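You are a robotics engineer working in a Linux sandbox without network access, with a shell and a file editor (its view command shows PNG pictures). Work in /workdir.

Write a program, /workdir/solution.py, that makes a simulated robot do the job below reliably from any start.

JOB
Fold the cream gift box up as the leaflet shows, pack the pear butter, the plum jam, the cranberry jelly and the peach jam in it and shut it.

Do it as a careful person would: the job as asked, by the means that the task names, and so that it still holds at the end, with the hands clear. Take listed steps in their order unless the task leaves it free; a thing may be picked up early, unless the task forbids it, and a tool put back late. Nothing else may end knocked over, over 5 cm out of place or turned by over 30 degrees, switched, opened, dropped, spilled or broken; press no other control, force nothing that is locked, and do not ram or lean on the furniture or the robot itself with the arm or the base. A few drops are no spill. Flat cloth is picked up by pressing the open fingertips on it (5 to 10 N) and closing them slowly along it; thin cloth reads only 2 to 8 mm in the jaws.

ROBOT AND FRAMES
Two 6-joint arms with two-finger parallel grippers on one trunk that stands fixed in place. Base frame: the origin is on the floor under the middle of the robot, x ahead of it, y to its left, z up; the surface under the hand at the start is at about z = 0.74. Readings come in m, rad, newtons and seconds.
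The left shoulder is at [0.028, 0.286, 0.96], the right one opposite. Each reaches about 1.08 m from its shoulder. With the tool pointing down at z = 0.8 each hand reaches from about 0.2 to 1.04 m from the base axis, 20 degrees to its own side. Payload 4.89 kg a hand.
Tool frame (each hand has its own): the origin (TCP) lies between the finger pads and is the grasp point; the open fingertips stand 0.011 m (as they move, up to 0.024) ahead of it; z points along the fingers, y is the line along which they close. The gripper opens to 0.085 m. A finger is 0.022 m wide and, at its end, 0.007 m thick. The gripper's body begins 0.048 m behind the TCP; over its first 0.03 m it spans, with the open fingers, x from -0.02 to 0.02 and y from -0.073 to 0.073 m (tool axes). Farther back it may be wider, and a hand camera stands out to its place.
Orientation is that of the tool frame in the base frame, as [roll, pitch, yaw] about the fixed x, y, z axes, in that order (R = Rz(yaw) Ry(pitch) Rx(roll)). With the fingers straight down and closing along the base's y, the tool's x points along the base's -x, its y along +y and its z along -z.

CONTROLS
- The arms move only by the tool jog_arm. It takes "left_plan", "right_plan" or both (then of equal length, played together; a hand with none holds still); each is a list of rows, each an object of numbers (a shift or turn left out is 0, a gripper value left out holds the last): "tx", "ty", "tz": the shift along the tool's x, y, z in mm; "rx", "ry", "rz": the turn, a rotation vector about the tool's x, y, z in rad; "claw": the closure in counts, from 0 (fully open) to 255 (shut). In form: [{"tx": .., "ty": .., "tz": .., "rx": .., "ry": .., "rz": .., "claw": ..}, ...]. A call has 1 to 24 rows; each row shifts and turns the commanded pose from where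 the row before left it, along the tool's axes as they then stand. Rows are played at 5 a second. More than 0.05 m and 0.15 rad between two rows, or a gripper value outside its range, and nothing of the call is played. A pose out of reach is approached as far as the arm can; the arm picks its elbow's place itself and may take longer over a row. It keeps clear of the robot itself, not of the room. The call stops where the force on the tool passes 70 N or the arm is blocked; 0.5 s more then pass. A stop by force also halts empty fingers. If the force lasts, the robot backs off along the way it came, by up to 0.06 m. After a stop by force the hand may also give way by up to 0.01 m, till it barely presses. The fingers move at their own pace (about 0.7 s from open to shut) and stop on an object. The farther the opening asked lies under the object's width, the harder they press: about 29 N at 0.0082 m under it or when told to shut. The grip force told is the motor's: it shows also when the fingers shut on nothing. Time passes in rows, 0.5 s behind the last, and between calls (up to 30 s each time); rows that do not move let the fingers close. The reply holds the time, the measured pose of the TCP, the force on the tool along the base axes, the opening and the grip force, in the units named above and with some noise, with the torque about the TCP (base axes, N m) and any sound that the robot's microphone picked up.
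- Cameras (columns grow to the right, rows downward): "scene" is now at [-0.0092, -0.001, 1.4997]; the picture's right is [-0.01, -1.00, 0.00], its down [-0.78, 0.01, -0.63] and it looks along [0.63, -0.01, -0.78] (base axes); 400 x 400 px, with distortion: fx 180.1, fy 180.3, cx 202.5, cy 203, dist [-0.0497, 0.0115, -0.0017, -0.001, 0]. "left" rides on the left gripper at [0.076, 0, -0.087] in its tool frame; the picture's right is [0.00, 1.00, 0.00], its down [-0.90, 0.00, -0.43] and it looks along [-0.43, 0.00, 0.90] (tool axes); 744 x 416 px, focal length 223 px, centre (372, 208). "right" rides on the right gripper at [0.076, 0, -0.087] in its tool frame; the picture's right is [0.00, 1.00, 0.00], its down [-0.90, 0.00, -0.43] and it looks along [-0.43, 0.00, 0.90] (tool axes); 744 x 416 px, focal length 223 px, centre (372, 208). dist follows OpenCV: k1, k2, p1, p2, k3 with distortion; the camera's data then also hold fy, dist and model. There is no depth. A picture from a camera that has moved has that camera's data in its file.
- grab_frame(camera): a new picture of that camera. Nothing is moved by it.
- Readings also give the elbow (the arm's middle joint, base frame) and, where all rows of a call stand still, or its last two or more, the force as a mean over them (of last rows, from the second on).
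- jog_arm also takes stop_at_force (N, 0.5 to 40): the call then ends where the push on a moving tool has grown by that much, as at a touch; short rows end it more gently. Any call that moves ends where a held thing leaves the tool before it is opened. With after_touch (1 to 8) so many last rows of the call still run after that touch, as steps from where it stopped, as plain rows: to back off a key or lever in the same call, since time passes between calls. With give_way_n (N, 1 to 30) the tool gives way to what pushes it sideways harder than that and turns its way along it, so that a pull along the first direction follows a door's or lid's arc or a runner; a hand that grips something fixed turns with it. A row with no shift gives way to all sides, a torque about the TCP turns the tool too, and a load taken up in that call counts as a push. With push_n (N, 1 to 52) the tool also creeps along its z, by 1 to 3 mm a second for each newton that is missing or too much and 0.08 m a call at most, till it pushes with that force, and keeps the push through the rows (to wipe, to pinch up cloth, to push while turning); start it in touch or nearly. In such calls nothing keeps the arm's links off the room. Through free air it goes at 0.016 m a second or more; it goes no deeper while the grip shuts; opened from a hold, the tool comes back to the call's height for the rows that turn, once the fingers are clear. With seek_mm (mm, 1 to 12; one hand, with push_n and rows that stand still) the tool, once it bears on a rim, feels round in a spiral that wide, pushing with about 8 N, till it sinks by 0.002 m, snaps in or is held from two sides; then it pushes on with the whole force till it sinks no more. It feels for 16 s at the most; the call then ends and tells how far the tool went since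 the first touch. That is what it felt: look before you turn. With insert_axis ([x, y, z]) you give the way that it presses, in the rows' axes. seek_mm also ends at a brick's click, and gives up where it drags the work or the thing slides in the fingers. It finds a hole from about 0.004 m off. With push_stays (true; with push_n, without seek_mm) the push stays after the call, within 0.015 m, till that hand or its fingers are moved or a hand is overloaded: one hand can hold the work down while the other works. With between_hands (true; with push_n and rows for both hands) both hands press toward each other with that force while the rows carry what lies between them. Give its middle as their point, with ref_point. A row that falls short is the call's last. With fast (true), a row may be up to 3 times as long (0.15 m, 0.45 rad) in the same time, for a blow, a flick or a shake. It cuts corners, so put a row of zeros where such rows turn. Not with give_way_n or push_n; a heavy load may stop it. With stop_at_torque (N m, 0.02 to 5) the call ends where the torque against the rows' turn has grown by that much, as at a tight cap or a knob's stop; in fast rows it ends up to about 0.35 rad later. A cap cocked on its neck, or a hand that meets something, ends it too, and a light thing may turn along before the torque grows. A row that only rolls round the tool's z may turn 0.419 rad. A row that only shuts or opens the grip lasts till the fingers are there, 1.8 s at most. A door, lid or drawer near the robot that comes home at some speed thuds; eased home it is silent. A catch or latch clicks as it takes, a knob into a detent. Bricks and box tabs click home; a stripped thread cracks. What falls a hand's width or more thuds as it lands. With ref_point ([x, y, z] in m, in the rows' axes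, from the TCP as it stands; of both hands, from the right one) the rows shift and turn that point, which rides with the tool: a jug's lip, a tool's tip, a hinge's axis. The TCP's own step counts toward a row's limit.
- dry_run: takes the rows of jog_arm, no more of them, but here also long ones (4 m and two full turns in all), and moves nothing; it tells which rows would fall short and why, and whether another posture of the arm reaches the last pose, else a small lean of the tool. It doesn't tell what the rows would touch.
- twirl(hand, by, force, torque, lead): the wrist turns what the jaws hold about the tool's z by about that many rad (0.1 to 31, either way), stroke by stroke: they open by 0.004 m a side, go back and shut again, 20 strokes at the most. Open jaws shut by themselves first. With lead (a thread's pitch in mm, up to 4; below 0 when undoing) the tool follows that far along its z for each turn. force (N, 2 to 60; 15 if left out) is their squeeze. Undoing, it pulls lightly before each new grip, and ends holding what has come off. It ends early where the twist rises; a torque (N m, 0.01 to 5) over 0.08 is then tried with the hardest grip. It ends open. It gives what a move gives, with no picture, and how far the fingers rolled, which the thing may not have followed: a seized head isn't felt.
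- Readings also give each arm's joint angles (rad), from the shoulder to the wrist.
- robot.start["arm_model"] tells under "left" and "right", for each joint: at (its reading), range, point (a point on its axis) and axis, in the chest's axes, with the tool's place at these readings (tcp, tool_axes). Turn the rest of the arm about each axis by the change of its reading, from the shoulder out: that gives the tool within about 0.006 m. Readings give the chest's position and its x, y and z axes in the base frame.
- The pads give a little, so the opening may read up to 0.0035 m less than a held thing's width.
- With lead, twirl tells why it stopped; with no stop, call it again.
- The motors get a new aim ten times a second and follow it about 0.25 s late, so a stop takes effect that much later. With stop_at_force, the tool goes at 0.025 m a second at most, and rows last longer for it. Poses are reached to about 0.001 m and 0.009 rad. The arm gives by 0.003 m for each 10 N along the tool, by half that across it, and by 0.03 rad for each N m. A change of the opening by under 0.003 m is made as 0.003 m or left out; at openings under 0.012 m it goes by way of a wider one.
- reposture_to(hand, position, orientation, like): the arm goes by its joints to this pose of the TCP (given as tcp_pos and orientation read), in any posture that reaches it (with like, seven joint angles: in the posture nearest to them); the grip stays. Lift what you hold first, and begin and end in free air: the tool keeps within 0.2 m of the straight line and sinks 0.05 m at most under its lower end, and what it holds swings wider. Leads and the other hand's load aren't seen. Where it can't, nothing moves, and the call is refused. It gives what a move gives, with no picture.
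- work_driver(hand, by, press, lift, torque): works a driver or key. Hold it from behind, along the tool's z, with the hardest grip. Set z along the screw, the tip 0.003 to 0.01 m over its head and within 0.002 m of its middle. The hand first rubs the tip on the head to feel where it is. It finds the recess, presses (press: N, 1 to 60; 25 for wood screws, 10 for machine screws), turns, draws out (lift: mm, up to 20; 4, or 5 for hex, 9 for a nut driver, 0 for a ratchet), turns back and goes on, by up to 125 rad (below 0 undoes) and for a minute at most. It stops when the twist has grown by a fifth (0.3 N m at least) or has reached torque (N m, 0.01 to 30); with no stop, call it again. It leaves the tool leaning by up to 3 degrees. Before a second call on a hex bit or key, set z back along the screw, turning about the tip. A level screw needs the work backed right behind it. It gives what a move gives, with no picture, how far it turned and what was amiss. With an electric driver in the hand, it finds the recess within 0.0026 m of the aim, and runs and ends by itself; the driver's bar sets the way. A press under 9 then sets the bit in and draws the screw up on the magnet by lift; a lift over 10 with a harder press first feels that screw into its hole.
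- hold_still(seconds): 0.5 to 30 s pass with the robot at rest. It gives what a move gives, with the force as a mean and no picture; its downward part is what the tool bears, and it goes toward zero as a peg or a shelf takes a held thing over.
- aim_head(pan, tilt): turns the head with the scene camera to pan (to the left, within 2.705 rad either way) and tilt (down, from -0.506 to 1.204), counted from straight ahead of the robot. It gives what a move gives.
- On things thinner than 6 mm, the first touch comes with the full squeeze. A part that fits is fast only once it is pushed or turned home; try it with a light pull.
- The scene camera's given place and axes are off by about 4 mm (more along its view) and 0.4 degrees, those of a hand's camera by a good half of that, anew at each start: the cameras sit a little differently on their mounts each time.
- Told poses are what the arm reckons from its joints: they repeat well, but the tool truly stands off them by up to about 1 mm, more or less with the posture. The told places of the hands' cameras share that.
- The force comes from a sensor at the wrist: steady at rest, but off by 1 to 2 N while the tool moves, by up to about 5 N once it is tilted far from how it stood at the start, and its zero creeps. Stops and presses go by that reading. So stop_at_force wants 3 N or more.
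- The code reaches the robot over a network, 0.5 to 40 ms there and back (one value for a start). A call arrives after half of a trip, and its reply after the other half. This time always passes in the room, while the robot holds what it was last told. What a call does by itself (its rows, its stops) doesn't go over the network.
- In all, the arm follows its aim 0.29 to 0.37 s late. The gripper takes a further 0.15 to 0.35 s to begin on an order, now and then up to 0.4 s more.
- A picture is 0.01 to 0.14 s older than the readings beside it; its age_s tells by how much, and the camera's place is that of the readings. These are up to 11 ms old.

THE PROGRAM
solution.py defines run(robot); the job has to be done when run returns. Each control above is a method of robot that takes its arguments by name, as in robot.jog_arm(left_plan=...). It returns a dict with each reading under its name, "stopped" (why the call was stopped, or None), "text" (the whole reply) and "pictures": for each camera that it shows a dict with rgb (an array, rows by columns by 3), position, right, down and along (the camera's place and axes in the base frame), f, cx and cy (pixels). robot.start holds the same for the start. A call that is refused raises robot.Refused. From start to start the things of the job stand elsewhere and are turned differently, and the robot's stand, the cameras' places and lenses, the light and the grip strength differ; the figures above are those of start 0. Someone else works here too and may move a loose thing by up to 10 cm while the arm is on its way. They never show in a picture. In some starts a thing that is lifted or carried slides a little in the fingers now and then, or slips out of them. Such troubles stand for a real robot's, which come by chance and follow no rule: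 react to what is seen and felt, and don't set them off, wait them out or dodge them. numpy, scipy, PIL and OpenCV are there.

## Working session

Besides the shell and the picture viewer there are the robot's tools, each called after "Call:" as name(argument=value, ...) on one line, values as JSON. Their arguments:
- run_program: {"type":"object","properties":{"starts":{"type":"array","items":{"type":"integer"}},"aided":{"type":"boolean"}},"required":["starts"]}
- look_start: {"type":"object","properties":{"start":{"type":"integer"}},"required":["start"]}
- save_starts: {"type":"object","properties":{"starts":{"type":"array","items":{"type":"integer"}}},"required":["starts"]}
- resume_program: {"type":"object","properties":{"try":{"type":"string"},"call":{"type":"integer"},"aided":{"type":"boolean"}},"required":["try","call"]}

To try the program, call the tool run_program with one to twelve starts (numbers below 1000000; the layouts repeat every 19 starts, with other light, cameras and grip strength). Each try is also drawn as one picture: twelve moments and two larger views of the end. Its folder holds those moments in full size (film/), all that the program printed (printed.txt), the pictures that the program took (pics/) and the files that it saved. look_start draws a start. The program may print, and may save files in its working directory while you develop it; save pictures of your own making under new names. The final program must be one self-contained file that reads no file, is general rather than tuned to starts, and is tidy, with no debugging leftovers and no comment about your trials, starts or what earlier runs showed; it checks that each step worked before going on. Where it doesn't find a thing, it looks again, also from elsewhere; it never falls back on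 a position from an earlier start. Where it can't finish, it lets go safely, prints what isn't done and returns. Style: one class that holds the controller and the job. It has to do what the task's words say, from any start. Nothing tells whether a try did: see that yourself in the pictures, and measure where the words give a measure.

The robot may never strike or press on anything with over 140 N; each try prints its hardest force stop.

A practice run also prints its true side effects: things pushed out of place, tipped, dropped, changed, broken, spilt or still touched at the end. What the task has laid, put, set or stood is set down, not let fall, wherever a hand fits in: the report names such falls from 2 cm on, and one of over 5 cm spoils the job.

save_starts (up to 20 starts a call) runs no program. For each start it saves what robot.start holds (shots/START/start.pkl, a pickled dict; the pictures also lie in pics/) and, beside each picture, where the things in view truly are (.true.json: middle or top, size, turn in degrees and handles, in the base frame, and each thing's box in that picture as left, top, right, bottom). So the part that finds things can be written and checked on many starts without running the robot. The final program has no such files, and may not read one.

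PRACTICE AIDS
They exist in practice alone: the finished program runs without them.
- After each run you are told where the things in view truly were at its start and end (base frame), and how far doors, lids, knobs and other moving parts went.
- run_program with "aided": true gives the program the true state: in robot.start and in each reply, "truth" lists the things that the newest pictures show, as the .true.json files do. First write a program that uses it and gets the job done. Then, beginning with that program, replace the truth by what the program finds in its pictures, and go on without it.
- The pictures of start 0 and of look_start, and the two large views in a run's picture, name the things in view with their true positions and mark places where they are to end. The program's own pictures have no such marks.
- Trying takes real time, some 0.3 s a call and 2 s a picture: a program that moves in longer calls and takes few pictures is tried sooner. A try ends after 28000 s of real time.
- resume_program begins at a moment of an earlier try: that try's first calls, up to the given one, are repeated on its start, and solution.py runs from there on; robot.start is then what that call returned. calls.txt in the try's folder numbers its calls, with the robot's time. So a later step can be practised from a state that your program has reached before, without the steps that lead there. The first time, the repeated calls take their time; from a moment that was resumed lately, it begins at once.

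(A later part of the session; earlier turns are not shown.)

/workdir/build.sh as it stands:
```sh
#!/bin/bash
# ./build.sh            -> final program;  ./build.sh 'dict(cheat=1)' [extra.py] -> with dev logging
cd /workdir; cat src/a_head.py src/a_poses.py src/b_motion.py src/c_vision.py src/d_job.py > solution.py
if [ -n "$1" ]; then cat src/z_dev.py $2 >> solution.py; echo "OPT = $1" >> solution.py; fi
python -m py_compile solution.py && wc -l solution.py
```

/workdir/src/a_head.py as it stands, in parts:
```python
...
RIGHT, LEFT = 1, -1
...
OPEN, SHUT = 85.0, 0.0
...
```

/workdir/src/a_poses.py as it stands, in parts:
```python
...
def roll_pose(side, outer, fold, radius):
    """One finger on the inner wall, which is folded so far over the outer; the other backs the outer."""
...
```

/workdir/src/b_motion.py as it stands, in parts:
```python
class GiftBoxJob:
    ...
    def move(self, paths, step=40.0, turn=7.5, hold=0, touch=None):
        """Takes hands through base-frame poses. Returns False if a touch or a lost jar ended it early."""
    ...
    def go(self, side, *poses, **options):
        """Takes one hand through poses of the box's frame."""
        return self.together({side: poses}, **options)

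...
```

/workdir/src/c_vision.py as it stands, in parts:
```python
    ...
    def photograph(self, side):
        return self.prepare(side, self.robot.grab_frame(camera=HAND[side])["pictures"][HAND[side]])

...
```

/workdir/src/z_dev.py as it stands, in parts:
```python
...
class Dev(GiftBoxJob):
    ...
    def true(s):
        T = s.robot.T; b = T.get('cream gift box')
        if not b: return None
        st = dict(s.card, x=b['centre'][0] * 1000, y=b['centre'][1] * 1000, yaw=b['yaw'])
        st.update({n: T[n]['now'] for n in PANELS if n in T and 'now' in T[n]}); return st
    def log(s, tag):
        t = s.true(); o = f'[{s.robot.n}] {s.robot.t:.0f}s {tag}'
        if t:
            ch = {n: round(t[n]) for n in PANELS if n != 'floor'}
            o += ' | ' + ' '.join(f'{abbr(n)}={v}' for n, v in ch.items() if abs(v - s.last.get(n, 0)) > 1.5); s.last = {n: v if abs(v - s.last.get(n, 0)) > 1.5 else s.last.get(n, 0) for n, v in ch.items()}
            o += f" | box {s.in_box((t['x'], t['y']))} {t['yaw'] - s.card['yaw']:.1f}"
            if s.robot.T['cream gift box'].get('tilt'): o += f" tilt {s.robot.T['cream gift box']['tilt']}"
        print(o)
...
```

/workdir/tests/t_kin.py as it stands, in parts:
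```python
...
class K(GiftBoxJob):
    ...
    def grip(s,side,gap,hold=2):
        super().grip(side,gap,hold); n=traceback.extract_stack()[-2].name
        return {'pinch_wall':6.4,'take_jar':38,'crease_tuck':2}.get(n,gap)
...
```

Call:
resume_program(try="runs/035_start2", call=210, aided=true)

```text
start 2: the program ran to its end; ended at 516 s after 28 calls; force stops 0; side effects: gift mailer right side is still touched; gift mailer right inner is still touched; gift mailer left side is still touched; gift mailer left inner is still touched; picture: runs/036_start2/film.png
truly, at the start (base frame, m): cream gift box middle [0.747, -0.149, 0.741], turned -69.0 degrees; pear butter middle [0.764, 0.345, 0.758], turned 136.0 degrees; cream gift box inside top [0.751, -0.147, 0.742], turned -69.0 degrees; plum jam middle [0.977, 0.115, 0.758], turned 137.0 degrees; cranberry jelly middle [0.637, -0.413, 0.758], turned -81.0 degrees; peach jam middle [0.764, -0.446, 0.758], turned -71.0 degrees; cream gift box right front ear middle [0.709, -0.289, 0.741], turned to -0.0 degrees (shut 90.0, open 0.0); cream gift box right inner wall middle [0.815, -0.33, 0.741], turned to 0.0 degrees (shut 90.0, open 0.0); cream gift box right wall top middle [0.803, -0.299, 0.741], turned to 0.0 degrees (shut 90.0, open 0.0); cream gift box right outer wall middle [0.792, -0.268, 0.741], turned to -0.0 degrees (shut 90.0, open 0.0); cream gift box left inner wall middle [0.679, 0.032, 0.741], turned to 0.0 degrees (shut 90.0, open 0.0); cream gift box front wall middle [0.666, -0.179, 0.741], turned to 0.0 degrees (shut 90.0, open 0.0); cream gift box left wall top middle [0.691, 0.001, 0.741], turned to 0.0 degrees (shut 90.0, open 0.0); cream gift box left front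 ear middle [0.626, -0.068, 0.741], turned to -0.0 degrees (shut 90.0, open 0.0); cream gift box left outer wall middle [0.702, -0.03, 0.741], turned to -0.0 degrees (shut 90.0, open 0.0); cream gift box right back ear middle [0.869, -0.229, 0.741], turned to 0.0 degrees (shut 90.0, open 0.0)
truly, at the end (base frame, m): cream gift box middle [0.579, 0.007, 0.741], turned -88.0 degrees; pear butter middle [0.764, 0.345, 0.758], turned 136.0 degrees; cream gift box inside top [0.583, 0.008, 0.742], turned -88.0 degrees; plum jam middle [0.91, 0.305, 0.758], turned 137.0 degrees; cranberry jelly middle [0.637, -0.413, 0.758], turned -81.0 degrees; peach jam middle [0.764, -0.446, 0.758], turned -71.0 degrees; cream gift box left front ear middle [0.544, 0.1, 0.771], turned to 89.6 degrees (shut 90.0, open 0.0); cream gift box left inner wall middle [0.577, 0.099, 0.773], turned to 101.3 degrees (shut 90.0, open 0.0); cream gift box left outer wall middle [0.577, 0.103, 0.772], turned to 90.0 degrees (shut 90.0, open 0.0); cream gift box right wall top middle [0.582, -0.086, 0.803], turned to 89.4 degrees (shut 90.0, open 0.0); cream gift box right front ear middle [0.55, -0.087, 0.771], turned to 89.5 degrees (shut 90.0, open 0.0); cream gift box right inner wall middle [0.582, -0.084, 0.773], turned to 91.1 degrees (shut 90.0, open 0.0); cream gift box right outer wall middle [0.582, -0.088, 0.772], turned to 89.8 degrees (shut 90.0, open 0.0); cream gift box left wall top middle [0.577, 0.101, 0.803], turned to 79.0 degrees (shut 90.0, open 0.0); cream gift box left back ear middle [0.608, 0.102, 0.77], turned to 89.6 degrees (shut 90.0, open 0.0); cream gift box right back ear middle [0.613, -0.085, 0.771], turned to 89.5 degrees (shut 90.0, open 0.0)
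truly, parts that move: cream gift box right front ear turns from 90 (shut) to 0 (open) degrees: -0 at the start, -24.8 to 151.8 on the way, 89.5 at the end; cream gift box right inner wall turns from 90 (shut) to 0 (open) degrees: 0 at the start, 0 to 94.7 on the way, 91.1 at the end; cream gift box right wall top turns from 90 (shut) to 0 (open) degrees: 0 at the start, 0 to 103.3 on the way, 89.4 at the end; cream gift box right outer wall turns from 90 (shut) to 0 (open) degrees: -0 at the start, -0.1 to 90.4 on the way, 89.8 at the end; cream gift box left inner wall turns from 90 (shut) to 0 (open) degrees: 0 at the start, 0 to 101.5 on the way, 101.3 at the end; cream gift box front wall turns from 90 (shut) to 0 (open) degrees: 0 at the start, 0 to 147.9 on the way, 88.2 at the end; cream gift box left wall top turns from 90 (shut) to 0 (open) degrees: 0 at the start, -1 to 103.8 on the way, 79 at the end; cream gift box left front ear turns from 90 (shut) to 0 (open) degrees: -0 at the start, -24.8 to 152.5 on the way, 89.6 at the end
[1] 491s start | F=88 rfe=90 rbe=90 row=90 rwt=89 riw=91 low=47 lwt=48 | box [ 0.4 -1.5] 0.1
[2] 493s l[-157.6  -18.4   64. ] F[-1.7  0.2 -0.2] g57.6 | lfe=87 | box [ 0.4 -1.5] 0.1
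[3] 493s   (47, 40, 40) |  | box [ 0.4 -1.5] 0.1
[4] 495s l[-121.6  -18.5   69.1] F[-1.6  0.6 -0.6] g57.6 | lbe=88 low=59 lwt=56 | box [ 0.4 -1.5] 0.1
[5] 495s   (60, 55, 40) |  | box [ 0.4 -1.5] 0.1
[6] 497s l[-84.1 -18.2  56.6] F[-2.1 -0.3  0.5] g64.6 | low=75 lwt=63 liw=2 | box [ 1.3 -1.5] 0.1
[7] 497s   (75, 66, 39) |  | box [ 1.3 -1.5] 0.1
[8] 499s l[-73.4 -18.5  49.5] F[-1.1  0.1  0.1] g60.8 | lfe=89 low=87 lwt=71 liw=4 | box [ 0.4 -1.5] 0.1
[9] 499s   (87, 76, 38) |  | box [ 0.4 -1.5] 0.1
[10] 501s l[-72.4 -18.6  44. ] F[-3.   0.4  0.8] g52.5 | lbe=90 low=90 lwt=84 liw=6 | box [ 1.3 -1.5] 0.1
[11] 501s   (90, 88, 37) |  | box [ 1.3 -1.5] 0.1
[12] 502s l[-74.1 -18.8  40.8] F[-1.9  0.2  1.5] g46.7 | lwt=94 | box [ 0.4 -1.5] 0.1
[13] 502s   (90, 103, 36) |  | box [ 0.4 -1.5] 0.1
[14] 504s l[-76.8 -18.8  35.9] F[-3.8  1.   2.5] g37.1 | lwt=104 liw=17 | box [ 1.3 -1.5] 0.1
[15] 504s   (90, 120, 37) |  | box [ 1.3 -1.5] 0.1
[16] 506s l[-77.2 -18.9  26.8] F[-1.6  0.8  1. ] g36.8 | liw=30 | box [ 0.4 -1.5] 0.1
[17] 506s   (90, 135, 44) |  | box [ 0.4 -1.5] 0.1
  [18] STOP stopped in row 3 (left hand): the held thing left the tool; the commanded pose i
[19] 509s l[-79.7 -18.4  14.4] F[-1.1  0.4 -0.3] g31.7 | liw=47 | box [ 0.4 -1.5] 0.1
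[20] 509s   (90, 150, 52) |  | box [ 0.4 -1.5] 0.1
[21] 511s l[-85.9 -17.7  14.2] F[ 0.4 -0.5  2.3] g20.8 | liw=60 | box [ 0.4 -1.5] 0.1
[22] 511s   (90, 165, 52) |  | box [ 0.4 -1.5] 0.1
[23] 512s l[-89.9 -17.5  15. ] F[-1.1 -1.7  6.7] g13.1 | lwt=81 liw=91 | box [ 0.4 -1.5] 0.1
[24] 512s   (90, 173, 52) |  | box [ 0.4 -1.5] 0.1
[25] 514s l[-92.8 -17.5  14.2] F[-0.8 -1.2  6.1] g6.4 | lwt=79 liw=102 | box [ 1.3 -1.5] 0.1
[26] 514s   (90, 180, 52) |  | box [ 1.3 -1.5] 0.1
[27] 516s l[-92.9 -17.4  14.2] F[-0.9 -0.4  4.5] g6.4 |  | box [ 1.3 -1.5] 0.1
[28] 516s shut |  | box [ 1.3 -1.5] 0.1
```

```bash
cd /workdir; cat > exp/r1.py <<'E'

def setup(j, **creases):
    t = j.true(); j.card.update(t); j.edge = (568, 0) if t['x'] > 555 else (520, 0)
def main(j):
    setup(j); j.card.update(x=580.5, y=8.4, yaw=-88.1); side = LEFT
    j.photograph(RIGHT); j.photograph(LEFT); j.move({side:[j.aim[side]]},hold=1)
    for stage in [(90,150,52),(90,165,53),(90,173,51),(90,180,52)]:
        j.go(side, roll_pose(side, *stage), step=5, turn=2.3,hold=1); j.photograph(RIGHT); j.log(f'  {stage}')
    j.grip(side, SHUT, 5); j.photograph(RIGHT); j.log('shut')
E
./build.sh 'dict(verbose=1,main=main)' exp/r1.py
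```

```text
1185 solution.py
```

Call:
resume_program(try="runs/035_start2", call=214, aided=true)

```text
start 2: the program ran to its end; ended at 519 s after 14 calls; force stops 0; side effects: gift mailer right side is still touched; gift mailer right inner is still touched; gift mailer left side is still touched; gift mailer left inner is still touched; picture: runs/037_start2/film.png
truly, at the start (base frame, m): cream gift box middle [0.747, -0.149, 0.741], turned -69.0 degrees; pear butter middle [0.764, 0.345, 0.758], turned 136.0 degrees; cream gift box inside top [0.751, -0.147, 0.742], turned -69.0 degrees; plum jam middle [0.977, 0.115, 0.758], turned 137.0 degrees; cranberry jelly middle [0.637, -0.413, 0.758], turned -81.0 degrees; peach jam middle [0.764, -0.446, 0.758], turned -71.0 degrees; cream gift box right front ear middle [0.709, -0.289, 0.741], turned to -0.0 degrees (shut 90.0, open 0.0); cream gift box right inner wall middle [0.815, -0.33, 0.741], turned to 0.0 degrees (shut 90.0, open 0.0); cream gift box right wall top middle [0.803, -0.299, 0.741], turned to 0.0 degrees (shut 90.0, open 0.0); cream gift box right outer wall middle [0.792, -0.268, 0.741], turned to -0.0 degrees (shut 90.0, open 0.0); cream gift box left inner wall middle [0.679, 0.032, 0.741], turned to 0.0 degrees (shut 90.0, open 0.0); cream gift box front wall middle [0.666, -0.179, 0.741], turned to 0.0 degrees (shut 90.0, open 0.0); cream gift box left wall top middle [0.691, 0.001, 0.741], turned to 0.0 degrees (shut 90.0, open 0.0); cream gift box left front ear middle [0.626, -0.068, 0.741], turned to -0.0 degrees (shut 90.0, open 0.0); cream gift box left outer wall middle [0.702, -0.03, 0.741], turned to -0.0 degrees (shut 90.0, open 0.0); cream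 gift box right back ear middle [0.869, -0.229, 0.741], turned to 0.0 degrees (shut 90.0, open 0.0)
truly, at the end (base frame, m): cream gift box middle [0.579, 0.008, 0.741], turned -88.0 degrees; cream gift box inside top [0.583, 0.008, 0.742], turned -88.0 degrees; plum jam middle [0.91, 0.305, 0.758], turned 137.0 degrees; peach jam middle [0.764, -0.446, 0.758], turned -71.0 degrees; cream gift box left front ear middle [0.544, 0.101, 0.772], turned to 89.5 degrees (shut 90.0, open 0.0); cream gift box left inner wall middle [0.576, 0.1, 0.773], turned to 92.6 degrees (shut 90.0, open 0.0); cream gift box left outer wall middle [0.576, 0.104, 0.773], turned to 89.6 degrees (shut 90.0, open 0.0); cream gift box right wall top middle [0.582, -0.085, 0.803], turned to 89.4 degrees (shut 90.0, open 0.0); cream gift box right front ear middle [0.55, -0.086, 0.771], turned to 89.6 degrees (shut 90.0, open 0.0); cream gift box right inner wall middle [0.582, -0.083, 0.773], turned to 91.1 degrees (shut 90.0, open 0.0); cream gift box right outer wall middle [0.582, -0.088, 0.772], turned to 90.0 degrees (shut 90.0, open 0.0); cream gift box left wall top middle [0.576, 0.102, 0.804], turned to 87.9 degrees (shut 90.0, open 0.0); cream gift box left back ear middle [0.607, 0.103, 0.771], turned to 89.5 degrees (shut 90.0, open 0.0); cream gift box right back ear middle [0.613, -0.084, 0.77], turned to 89.6 degrees (shut 90.0, open 0.0); cream gift box front wall middle [0.522, 0.006, 0.772], turned to 88.3 degrees (shut 90.0, open 0.0); cream gift box right lid wing middle [0.638, -0.101, 0.859], turned to -0.0 degrees (shut 90.0, open 0.0)
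truly, parts that move: cream gift box right front ear turns from 90 (shut) to 0 (open) degrees: -0 at the start, -0 to 89.6 on the way, 89.6 at the end; cream gift box right inner wall turns from 90 (shut) to 0 (open) degrees: 0 at the start, 0 to 91.1 on the way, 91.1 at the end; cream gift box right wall top turns from 90 (shut) to 0 (open) degrees: 0 at the start, 0 to 89.4 on the way, 89.4 at the end; cream gift box right outer wall turns from 90 (shut) to 0 (open) degrees: -0 at the start, -0 to 90 on the way, 90 at the end; cream gift box left inner wall turns from 90 (shut) to 0 (open) degrees: 0 at the start, 0 to 93.6 on the way, 92.6 at the end; cream gift box front wall turns from 90 (shut) to 0 (open) degrees: 0 at the start, 0 to 88.3 on the way, 88.3 at the end; cream gift box left wall top turns from 90 (shut) to 0 (open) degrees: 0 at the start, 0 to 103 on the way, 87.9 at the end; cream gift box left front ear turns from 90 (shut) to 0 (open) degrees: -0 at the start, -0 to 90 on the way, 89.5 at the end
[3] 507s l[-89.5 -18.1  23.2] F[ 6.2 -1.   7.6] g16.6 | F=88 rfe=90 rbe=90 row=90 rwt=89 riw=91 lfe=90 lbe=90 low=89 lwt=100 liw=64 | box [-0.6 -1.5] 0.1
[4] 509s l[-82.5 -17.8  11.4] F[-0.4  0.1  0.5] g30.7 | liw=55 | box [ 0.4 -1.5] 0.1
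[5] 509s   (90, 150, 52) |  | box [ 0.4 -1.5] 0.1
[6] 511s l[-87.1 -17.8  10.8] F[ 4.9 -0.6  4.7] g19.8 | liw=64 | box [-0.6 -1.5] 0.1
[7] 511s   (90, 165, 53) |  | box [-0.6 -1.5] 0.1
[8] 513s l[-91.5 -17.6  11.9] F[ 5.6 -1.3  4.7] g12.8 | lwt=79 liw=94 | box [-0.6 -1.5] 0.1
[9] 513s   (90, 173, 51) |  | box [-0.6 -1.5] 0.1
  [10] STOP stopped in row 2 (left hand): the held thing left the tool; the commanded pose i
[11] 516s l[-93.6 -18.3  11.7] F[-0.3  0.3 -1.1] g6.4 | lwt=88 | box [ 0.4 -1.5] 0.1
[12] 516s   (90, 180, 52) |  | box [ 0.4 -1.5] 0.1
[13] 519s l[-93.7 -18.2  11.6] F[-0.2  0.5 -0.6] g6.4 |  | box [ 0.4 -1.5] 0.1
[14] 519s shut |  | box [ 0.4 -1.5] 0.1
```

```bash
cd /workdir && ls && cat build.sh && wc -l src/* && cat src/a_head.py src/a_poses.py
```

```text
__pycache__
arm.py
build.sh
ed.py
exp
geo.py
lib.py
mk.sh
model.py
pics
runs
sheet.py
shots
solution.py
src
start0
tests
view
#!/bin/bash
# ./build.sh            -> final program;  ./build.sh 'dict(cheat=1)' [extra.py] -> with dev logging
cd /workdir; cat src/a_head.py src/a_poses.py src/b_motion.py src/c_vision.py src/d_job.py > solution.py
if [ -n "$1" ]; then cat src/z_dev.py $2 >> solution.py; echo "OPT = $1" >> solution.py; fi
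python -m py_compile solution.py && wc -l solution.py
  152 src/a_head.py
  136 src/a_poses.py
  134 src/b_motion.py
  256 src/c_vision.py
  422 src/d_job.py
   75 src/z_dev.py
 1175 total
"""Folds a flat mailer blank into a box, packs four jars in it and shuts it.

Lengths are in mm and angles in degrees. Most poses are given in the box's frame: u to the right,
v toward the lid, w up, from the middle of its floor. A side is +1 (right) or -1 (left).
"""
import re

import cv2
import numpy as np
from scipy.optimize import least_squares
from scipy.spatial.transform import Rotation

RIGHT, LEFT = 1, -1
SIDES = (LEFT, RIGHT)
HAND = {RIGHT: "right", LEFT: "left"}
TABLE_Z = 740.0
JAR_RADIUS, JAR_HEIGHT = 19.0, 36.0
# The jars in the order of packing, each with its place in the box.
JARS = {"pear butter": (-29, 26), "plum jam": (-29, -19), "cranberry jelly": (29, 26), "peach jam": (29, -19)}
CARD_COLOUR = np.array([215.0, 210.0, 185.0])
# How far a hand camera may sit off its told place (mm) and axes (degrees).
MOUNT_SPREAD = np.array([2.5, 2.5, 2.5, 0.25, 0.25, 0.25])
# One half of the open hand as its own camera sees it, in focal lengths from the picture's middle.
HALF_HAND_IN_VIEW = [(0.26, 0.64), (0.4, 0.7), (0.44, 0.6), (0.31, 0.3), (0.33, 0.13), (0.47, 0.13),
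                     (0.66, 0.37), (0.78, 0.43), (1.0, 0.44), (1.5, 0.96)]
# The hand as balls (x, y, z, radius in the tool's frame), and the corners of its shut fingertips.
HAND_BALLS = np.array([(0, k * y, z, r) for k in (-1, 1) for y, z, r in
                       ((35, 9, 10), (37, -12, 12), (53, -45, 20), (53, -70, 22))]
                      + [(0, 0, -80, 38), (0, 0, -135, 48), (81, 0, -97, 22)], float)
TIP_CORNERS = np.array([(x, k * y, z) for x in (-11, 11) for k in (-1, 1) for y, z in ((6.5, 0), (13, -7))])
OPEN, SHUT = 85.0, 0.0
UP = np.array([0.0, 0.0, 1.0])
# The frame that the box has when it stands square to the robot, set on the floor's origin.
SQUARE = {"x": 0.0, "y": 0.0, "yaw": -90.0}


def unit(vector):
    vector = np.asarray(vector, float)
    return vector / np.linalg.norm(vector, axis=-1, keepdims=True)


def about(axis, angle):
    return Rotation.from_euler(axis, angle, degrees=True)


def heading(angle):
    return np.array([np.cos(np.radians(angle)), np.sin(np.radians(angle))])


def mirrored(corners):
    return [(-u, v) for u, v in corners][::-1]


def symmetric(corners):
    return corners + mirrored(corners)


# ---------------------------------------------------------------------- the shape of the card

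def blank_panels():
    """Each panel's parent, a point on its crease, the way out from that crease and its corners."""
    def strip(near, far, half):
        return [(near, -half), (far, -half), (far, half), (near, half)]

    ear = [(93, 57), (144.5, 57.5), (144.5, 100), (120, 114.5), (93, 117.5)]
    wing = [(88.5, 120), (104, 124), (119, 134), (133, 150), (142, 169), (142, 206), (88.5, 226)]
    panels = {
        "floor": (None, None, None, symmetric([(95.5, -56), (95.5, 56)])),
        "front": ("floor", (0, -56), (0, -1), symmetric([(93, -118), (93, -56)])),
        "back": ("floor", (0, 56), (0, 1), symmetric([(93, 56), (93, 118)])),
        "lid": ("back", (0, 118), (0, 1), symmetric([(88.5, 118), (88.5, 228)])),
        "tuck": ("lid", (0, 228), (0, 1), symmetric([(84.5, 228), (84.5, 270), (80, 281), (70, 285.5)])),
    }
    for side, hand in HAND.items():
        for name, parent, u, corners in (
            ("front ear", "front", 93, [(a, -b) for a, b in ear][::-1]),
            ("back ear", "back", 93, ear),
            ("outer wall", "floor", 95.5, strip(95.5, 158, 55.5)),
            ("wall top", f"{hand} outer wall", 158, strip(158, 163, 54)),
            ("inner wall", f"{hand} wall top", 163, strip(163, 224, 53)),
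            ("wing", "lid", 88.5, wing),
        ):
            corners = corners if side == RIGHT else mirrored(corners)
            panels[f"{hand} {name}"] = (parent, (u * side, 0), (side, 0), corners)
    return panels


PANELS = blank_panels()
CREASES = list(PANELS)[1:]
CORNERS = [np.array(panel[3], float) for panel in PANELS.values()]


def rim_samples(spacing=5.0):
    """Points round the panels of the flat blank, with the rim's direction and the panel's number."""
    points, directions, owners = [], [], []
    for index, corners in enumerate(CORNERS):
        for start, end in zip(corners, np.roll(corners, -1, axis=0)):
            count = int(np.linalg.norm(end - start) / spacing)
            for share in (np.arange(count) + 0.5) / max(count, 1):
                points.append([*(start + share * (end - start)), 0, 1])
                directions.append([*unit(end - start), 0, 0])
                owners.append(index)
    return np.array(points), np.array(directions), np.array(owners)


RIM, RIM_DIRECTION, RIM_PANEL = rim_samples()


def panel_frames(state):
    """Where each panel lies in the base frame, for the card's x, y, yaw and crease angles."""
    frames = {}
    for name, (parent, point, out, _) in PANELS.items():
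        frame = np.eye(4)
        if parent is None:
            frame[:3, :3] = about("z", state["yaw"]).as_matrix()
            frame[:3, 3] = state["x"], state["y"], TABLE_Z + 1
        else:
            frame[:3, :3] = cv2.Rodrigues(np.array([out[1], -out[0], 0]) * np.radians(state[name]))[0]
            frame[:3, 3] = (*point, 0) - frame[:3, :2] @ point
            frame = frames[parent] @ frame
        frames[name] = frame
    return np.array(list(frames.values()))


def placed(frames, vectors, owners):
    return np.einsum("nij,nj->ni", frames[owners, :3], vectors)


def card_distance(frames, eye, rays):
    """How far each unit ray from the eye goes before it meets the card."""
    distance = np.full(len(rays), np.inf)
    for frame, corners in zip(frames, CORNERS):
        origin, local = (eye - frame[:3, 3]) @ frame[:3, :3], rays @ frame[:3, :3]
        reach = -origin[2] / (local[:, 2] + 1e-12)
        offset = (origin[:2] + reach[:, None] * local[:, :2])[:, None] - corners
        edges = np.roll(corners, -1, axis=0) - corners
        inside = (edges[:, 0] * offset[..., 1] >= edges[:, 1] * offset[..., 0]).all(axis=1)
        distance = np.where(inside & (reach > 0), np.minimum(distance, reach), distance)
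    return distance


def sample(image, pixels):
    """The image's values at an array of pixel positions; NaN outside it."""
    flat = pixels.reshape(-1, pixels.shape[-2], 2).astype(np.float32)
    values = cv2.remap(image, flat[..., 0], flat[..., 1], cv2.INTER_LINEAR, borderValue=(np.nan,) * 4)
    return values.reshape(pixels.shape[:-1] + image.shape[2:])


def plane(xs, ys, height):
    """A grid of base-frame points at a height over the table: rows go with x, columns with y."""
    x, y = np.meshgrid(xs, ys, indexing="ij")
    return np.dstack([x, y, np.full(x.shape, TABLE_Z + height)])


# ---------------------------------------------------------------------- poses of a hand
# A pose is the TCP's place, the tool's turn and the gap between the fingers (None leaves it).

def tool(side_lean=0, back_lean=0, spin=0):
    """Fingers down and closing along u; then spun, and leaned toward +u and toward +v."""
    down = Rotation.from_matrix([[0, -1, 0], [-1, 0, 0], [0, 0, -1]])
    return about("x", -back_lean) * about("y", side_lean) * down * about("z", spin)


def finger_reach(gap):
    """How far the fingertips stand ahead of the TCP at a gap."""
    return 11 + (np.sqrt(57.1 ** 2 - (gap / 2 - 4.9) ** 2) - 43) * 13 / 14


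def claw_counts(gap):
    return float(np.clip(255 * (41.2 - np.degrees(np.arcsin((gap / 2 - 4.9) / 57.1))) / 46.1, 0, 255))


def tip(point, turn, gap=None, ahead=24.0):
    """The pose in which the shut fingers would end at a point."""
    return np.asarray(point, float) - turn.apply((0, 0, ahead)), turn, gap


def shifted(pose, offset, gap=None):
    return pose[0] + offset, pose[1], gap


def backed(pose, distance, gap=None):
    return shifted(pose, pose[1].apply((0, 0, -distance)), gap)


def standoff(turn, normal):
    """How far the middle of the shut fingertips is from a face that they touch."""
    return np.max(-turn.apply(TIP_CORNERS) @ normal)


def behind_panel(hinge, out, radius, angle, turn, clearance=0, up=UP):
    """Shut fingers against the back of a panel that has swung from 'out' toward 'up' by an angle."""
    (cos, sin), out = heading(angle), np.array(out, float)
    normal = out * sin - up * cos
    contact = hinge + radius * (out * cos + up * sin)
    return tip(contact + normal * (standoff(turn, normal) + 0.8 + clearance), turn, SHUT)


JAR_GRIP, GRIP_HEIGHT = tool(0, -23), 40.0
# Views of the table: the TCP's distance from the middle, its x and height, the lean and the spin.
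SURVEY_VIEWS = [(220, 620, 400, -10, 0), (250, 740, 400, 0, 90), (330, 680, 340, -20, 0), (150, 660, 360, 0, 90)]


def ready_pose(side, gap=None):
    return np.array([230.0 * side, -50, 200]), tool(0, -10), gap


def look_pose(side):
    return np.array([130.0 * side, 10, 310]), tool(5 * side, 0, -90 * side), OPEN


def lid_lift_pose(angle):
    return behind_panel((66, 56, 1), (0, 1, 0), 185, angle, tool(58), np.interp(angle, [0, 80], [10, 0]))


def back_wall_pose(angle):
    turn = tool(np.interp(angle, [110, 140], [58, 35]), np.interp(angle, [70, 100], [0, 10]))
    radius = np.interp(angle, [100, 140], [185, 52])
    return behind_panel((66, 56, 1), (0, 1, 0), radius, angle, turn, np.interp(angle, [0, 80], [10, 0]))


def front_wall_pose(angle, side=RIGHT):
    turn = tool(20 * side, -30)
    if angle >= 60:
        return behind_panel((35 * side, -56, 1), (0, -1, 0), 46, angle, turn)
    cos, sin = heading(angle)
    rim = np.array([35 * side, -56 - 62 * cos, 62 * sin])
    return tip(rim + tool(0, -30).apply((11.5, 0, 16)), turn, SHUT)


def ear_pose(side, end, angle):
    """Against an ear of the back wall (end +1) or of the front wall (end -1)."""
    lean = np.interp(angle, [90, 150], [50 if end > 0 else 40, 35])
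    turn = tool(side * lean, end * np.interp(angle, [0, 60, 130], [12, 0, -27 if end > 0 else -10]))
    return behind_panel((93 * side, 56.5 * end, 15), (side, 0, 0), 36, angle, turn, up=np.array([0, -end, 0.0]))


def side_lift_pose(side, hinge_u, radius, angle):
    """Under a side panel: in from beyond the table's edge, then up and in toward its middle."""
    turn = about("z", side * np.interp(angle, [20, 70], [-12, 0])) * tool(side * np.interp(angle, [20, 70], [66, 58]))
    hinge = (hinge_u * side, np.interp(angle, [30, 80], [-45, -8]), 1.5)
    return behind_panel(hinge, (side, 0, 0), radius, angle, turn, np.interp(angle, [0, 60], [10, 0]))


def roll_pose(side, outer, fold, radius):
    """One finger on the inner wall, which is folded so far over the outer; the other backs the outer."""
    hinge, normal = np.array([95.5, 1]), heading(outer + fold - 90)
    contact = hinge + 62.5 * heading(outer) + 5 * heading(outer + min(fold, 90)) + radius * heading(outer + fold)
    lean, gap = 55, 60
    if outer >= 70:
        backing = hinge + np.interp(fold, [100, 150], [28, 62.5 - radius]) * heading(outer)
        span = backing + 0.8 * (heading(outer - 90) - normal) - contact
        lean, gap = np.degrees(np.arctan2(-span[1], span[0])), np.linalg.norm(span)
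    across, along = -heading(-lean), -heading(90 - lean)
    bulge = max(-(y * across + z * along) @ normal for y, z in ((0, 0), (6.5, 0), (13, -7)))
    u, w = contact + normal * (bulge + 0.8) - across * gap / 2 - along * finger_reach(gap)
    return np.array([u * side, -18, w]), tool(side * lean), gap


# The outer wall's angle, the fold and the finger's radius along the roll of a side.
ROLL = [(47, 40, 40), (60, 55, 40), (75, 66, 39), (87, 76, 38), (90, 88, 37), (90, 103, 36), (90, 120, 37),
        (90, 135, 44), (90, 150, 52), (90, 165, 52), (90, 173, 52), (90, 180, 52)]
LID_HINGE = np.array([0, 56, 63.0])


def tuck_grip_pose(lid, tuck, gap=None):
    """The left hand's fingers either side of the tuck flap, from its free end."""
    tilt, flap = about("x", lid), about("x", lid + tuck)
    return tip(LID_HINGE + tilt.apply((-45, 0, 110)) + flap.apply((0, 0, 26)), flap * tool(spin=90), gap)


def wing_grip_pose(side, lid, wing, gap=None):
    tilt, flap = about("x", lid), about("x", lid) * about("z", -wing * side)
    point = LID_HINGE + tilt.apply((88.5 * side, 0, 60)) + flap.apply((34 * side, 0, 0))
    return tip(point, flap * tool(33 * side, 0, -90 * side), gap)


def lid_push_pose(lid, height=50):
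    """Spread fingers on the back of the lid, so far from its hinge."""
    cos, sin = heading(lid)
    point = LID_HINGE + (-5, np.interp(lid, [75, 90], [10, 0]) - height * sin, height * cos)
    return tip(point, tool(), 78, finger_reach(78))


def tuck_push_pose(v, w):
    """Shut fingers from the front, with their lower corner at this place."""
    turn = tool(0, -55)
    return tip((10, v, w) + turn.apply((11, 0, 0)), turn, SHUT)
```

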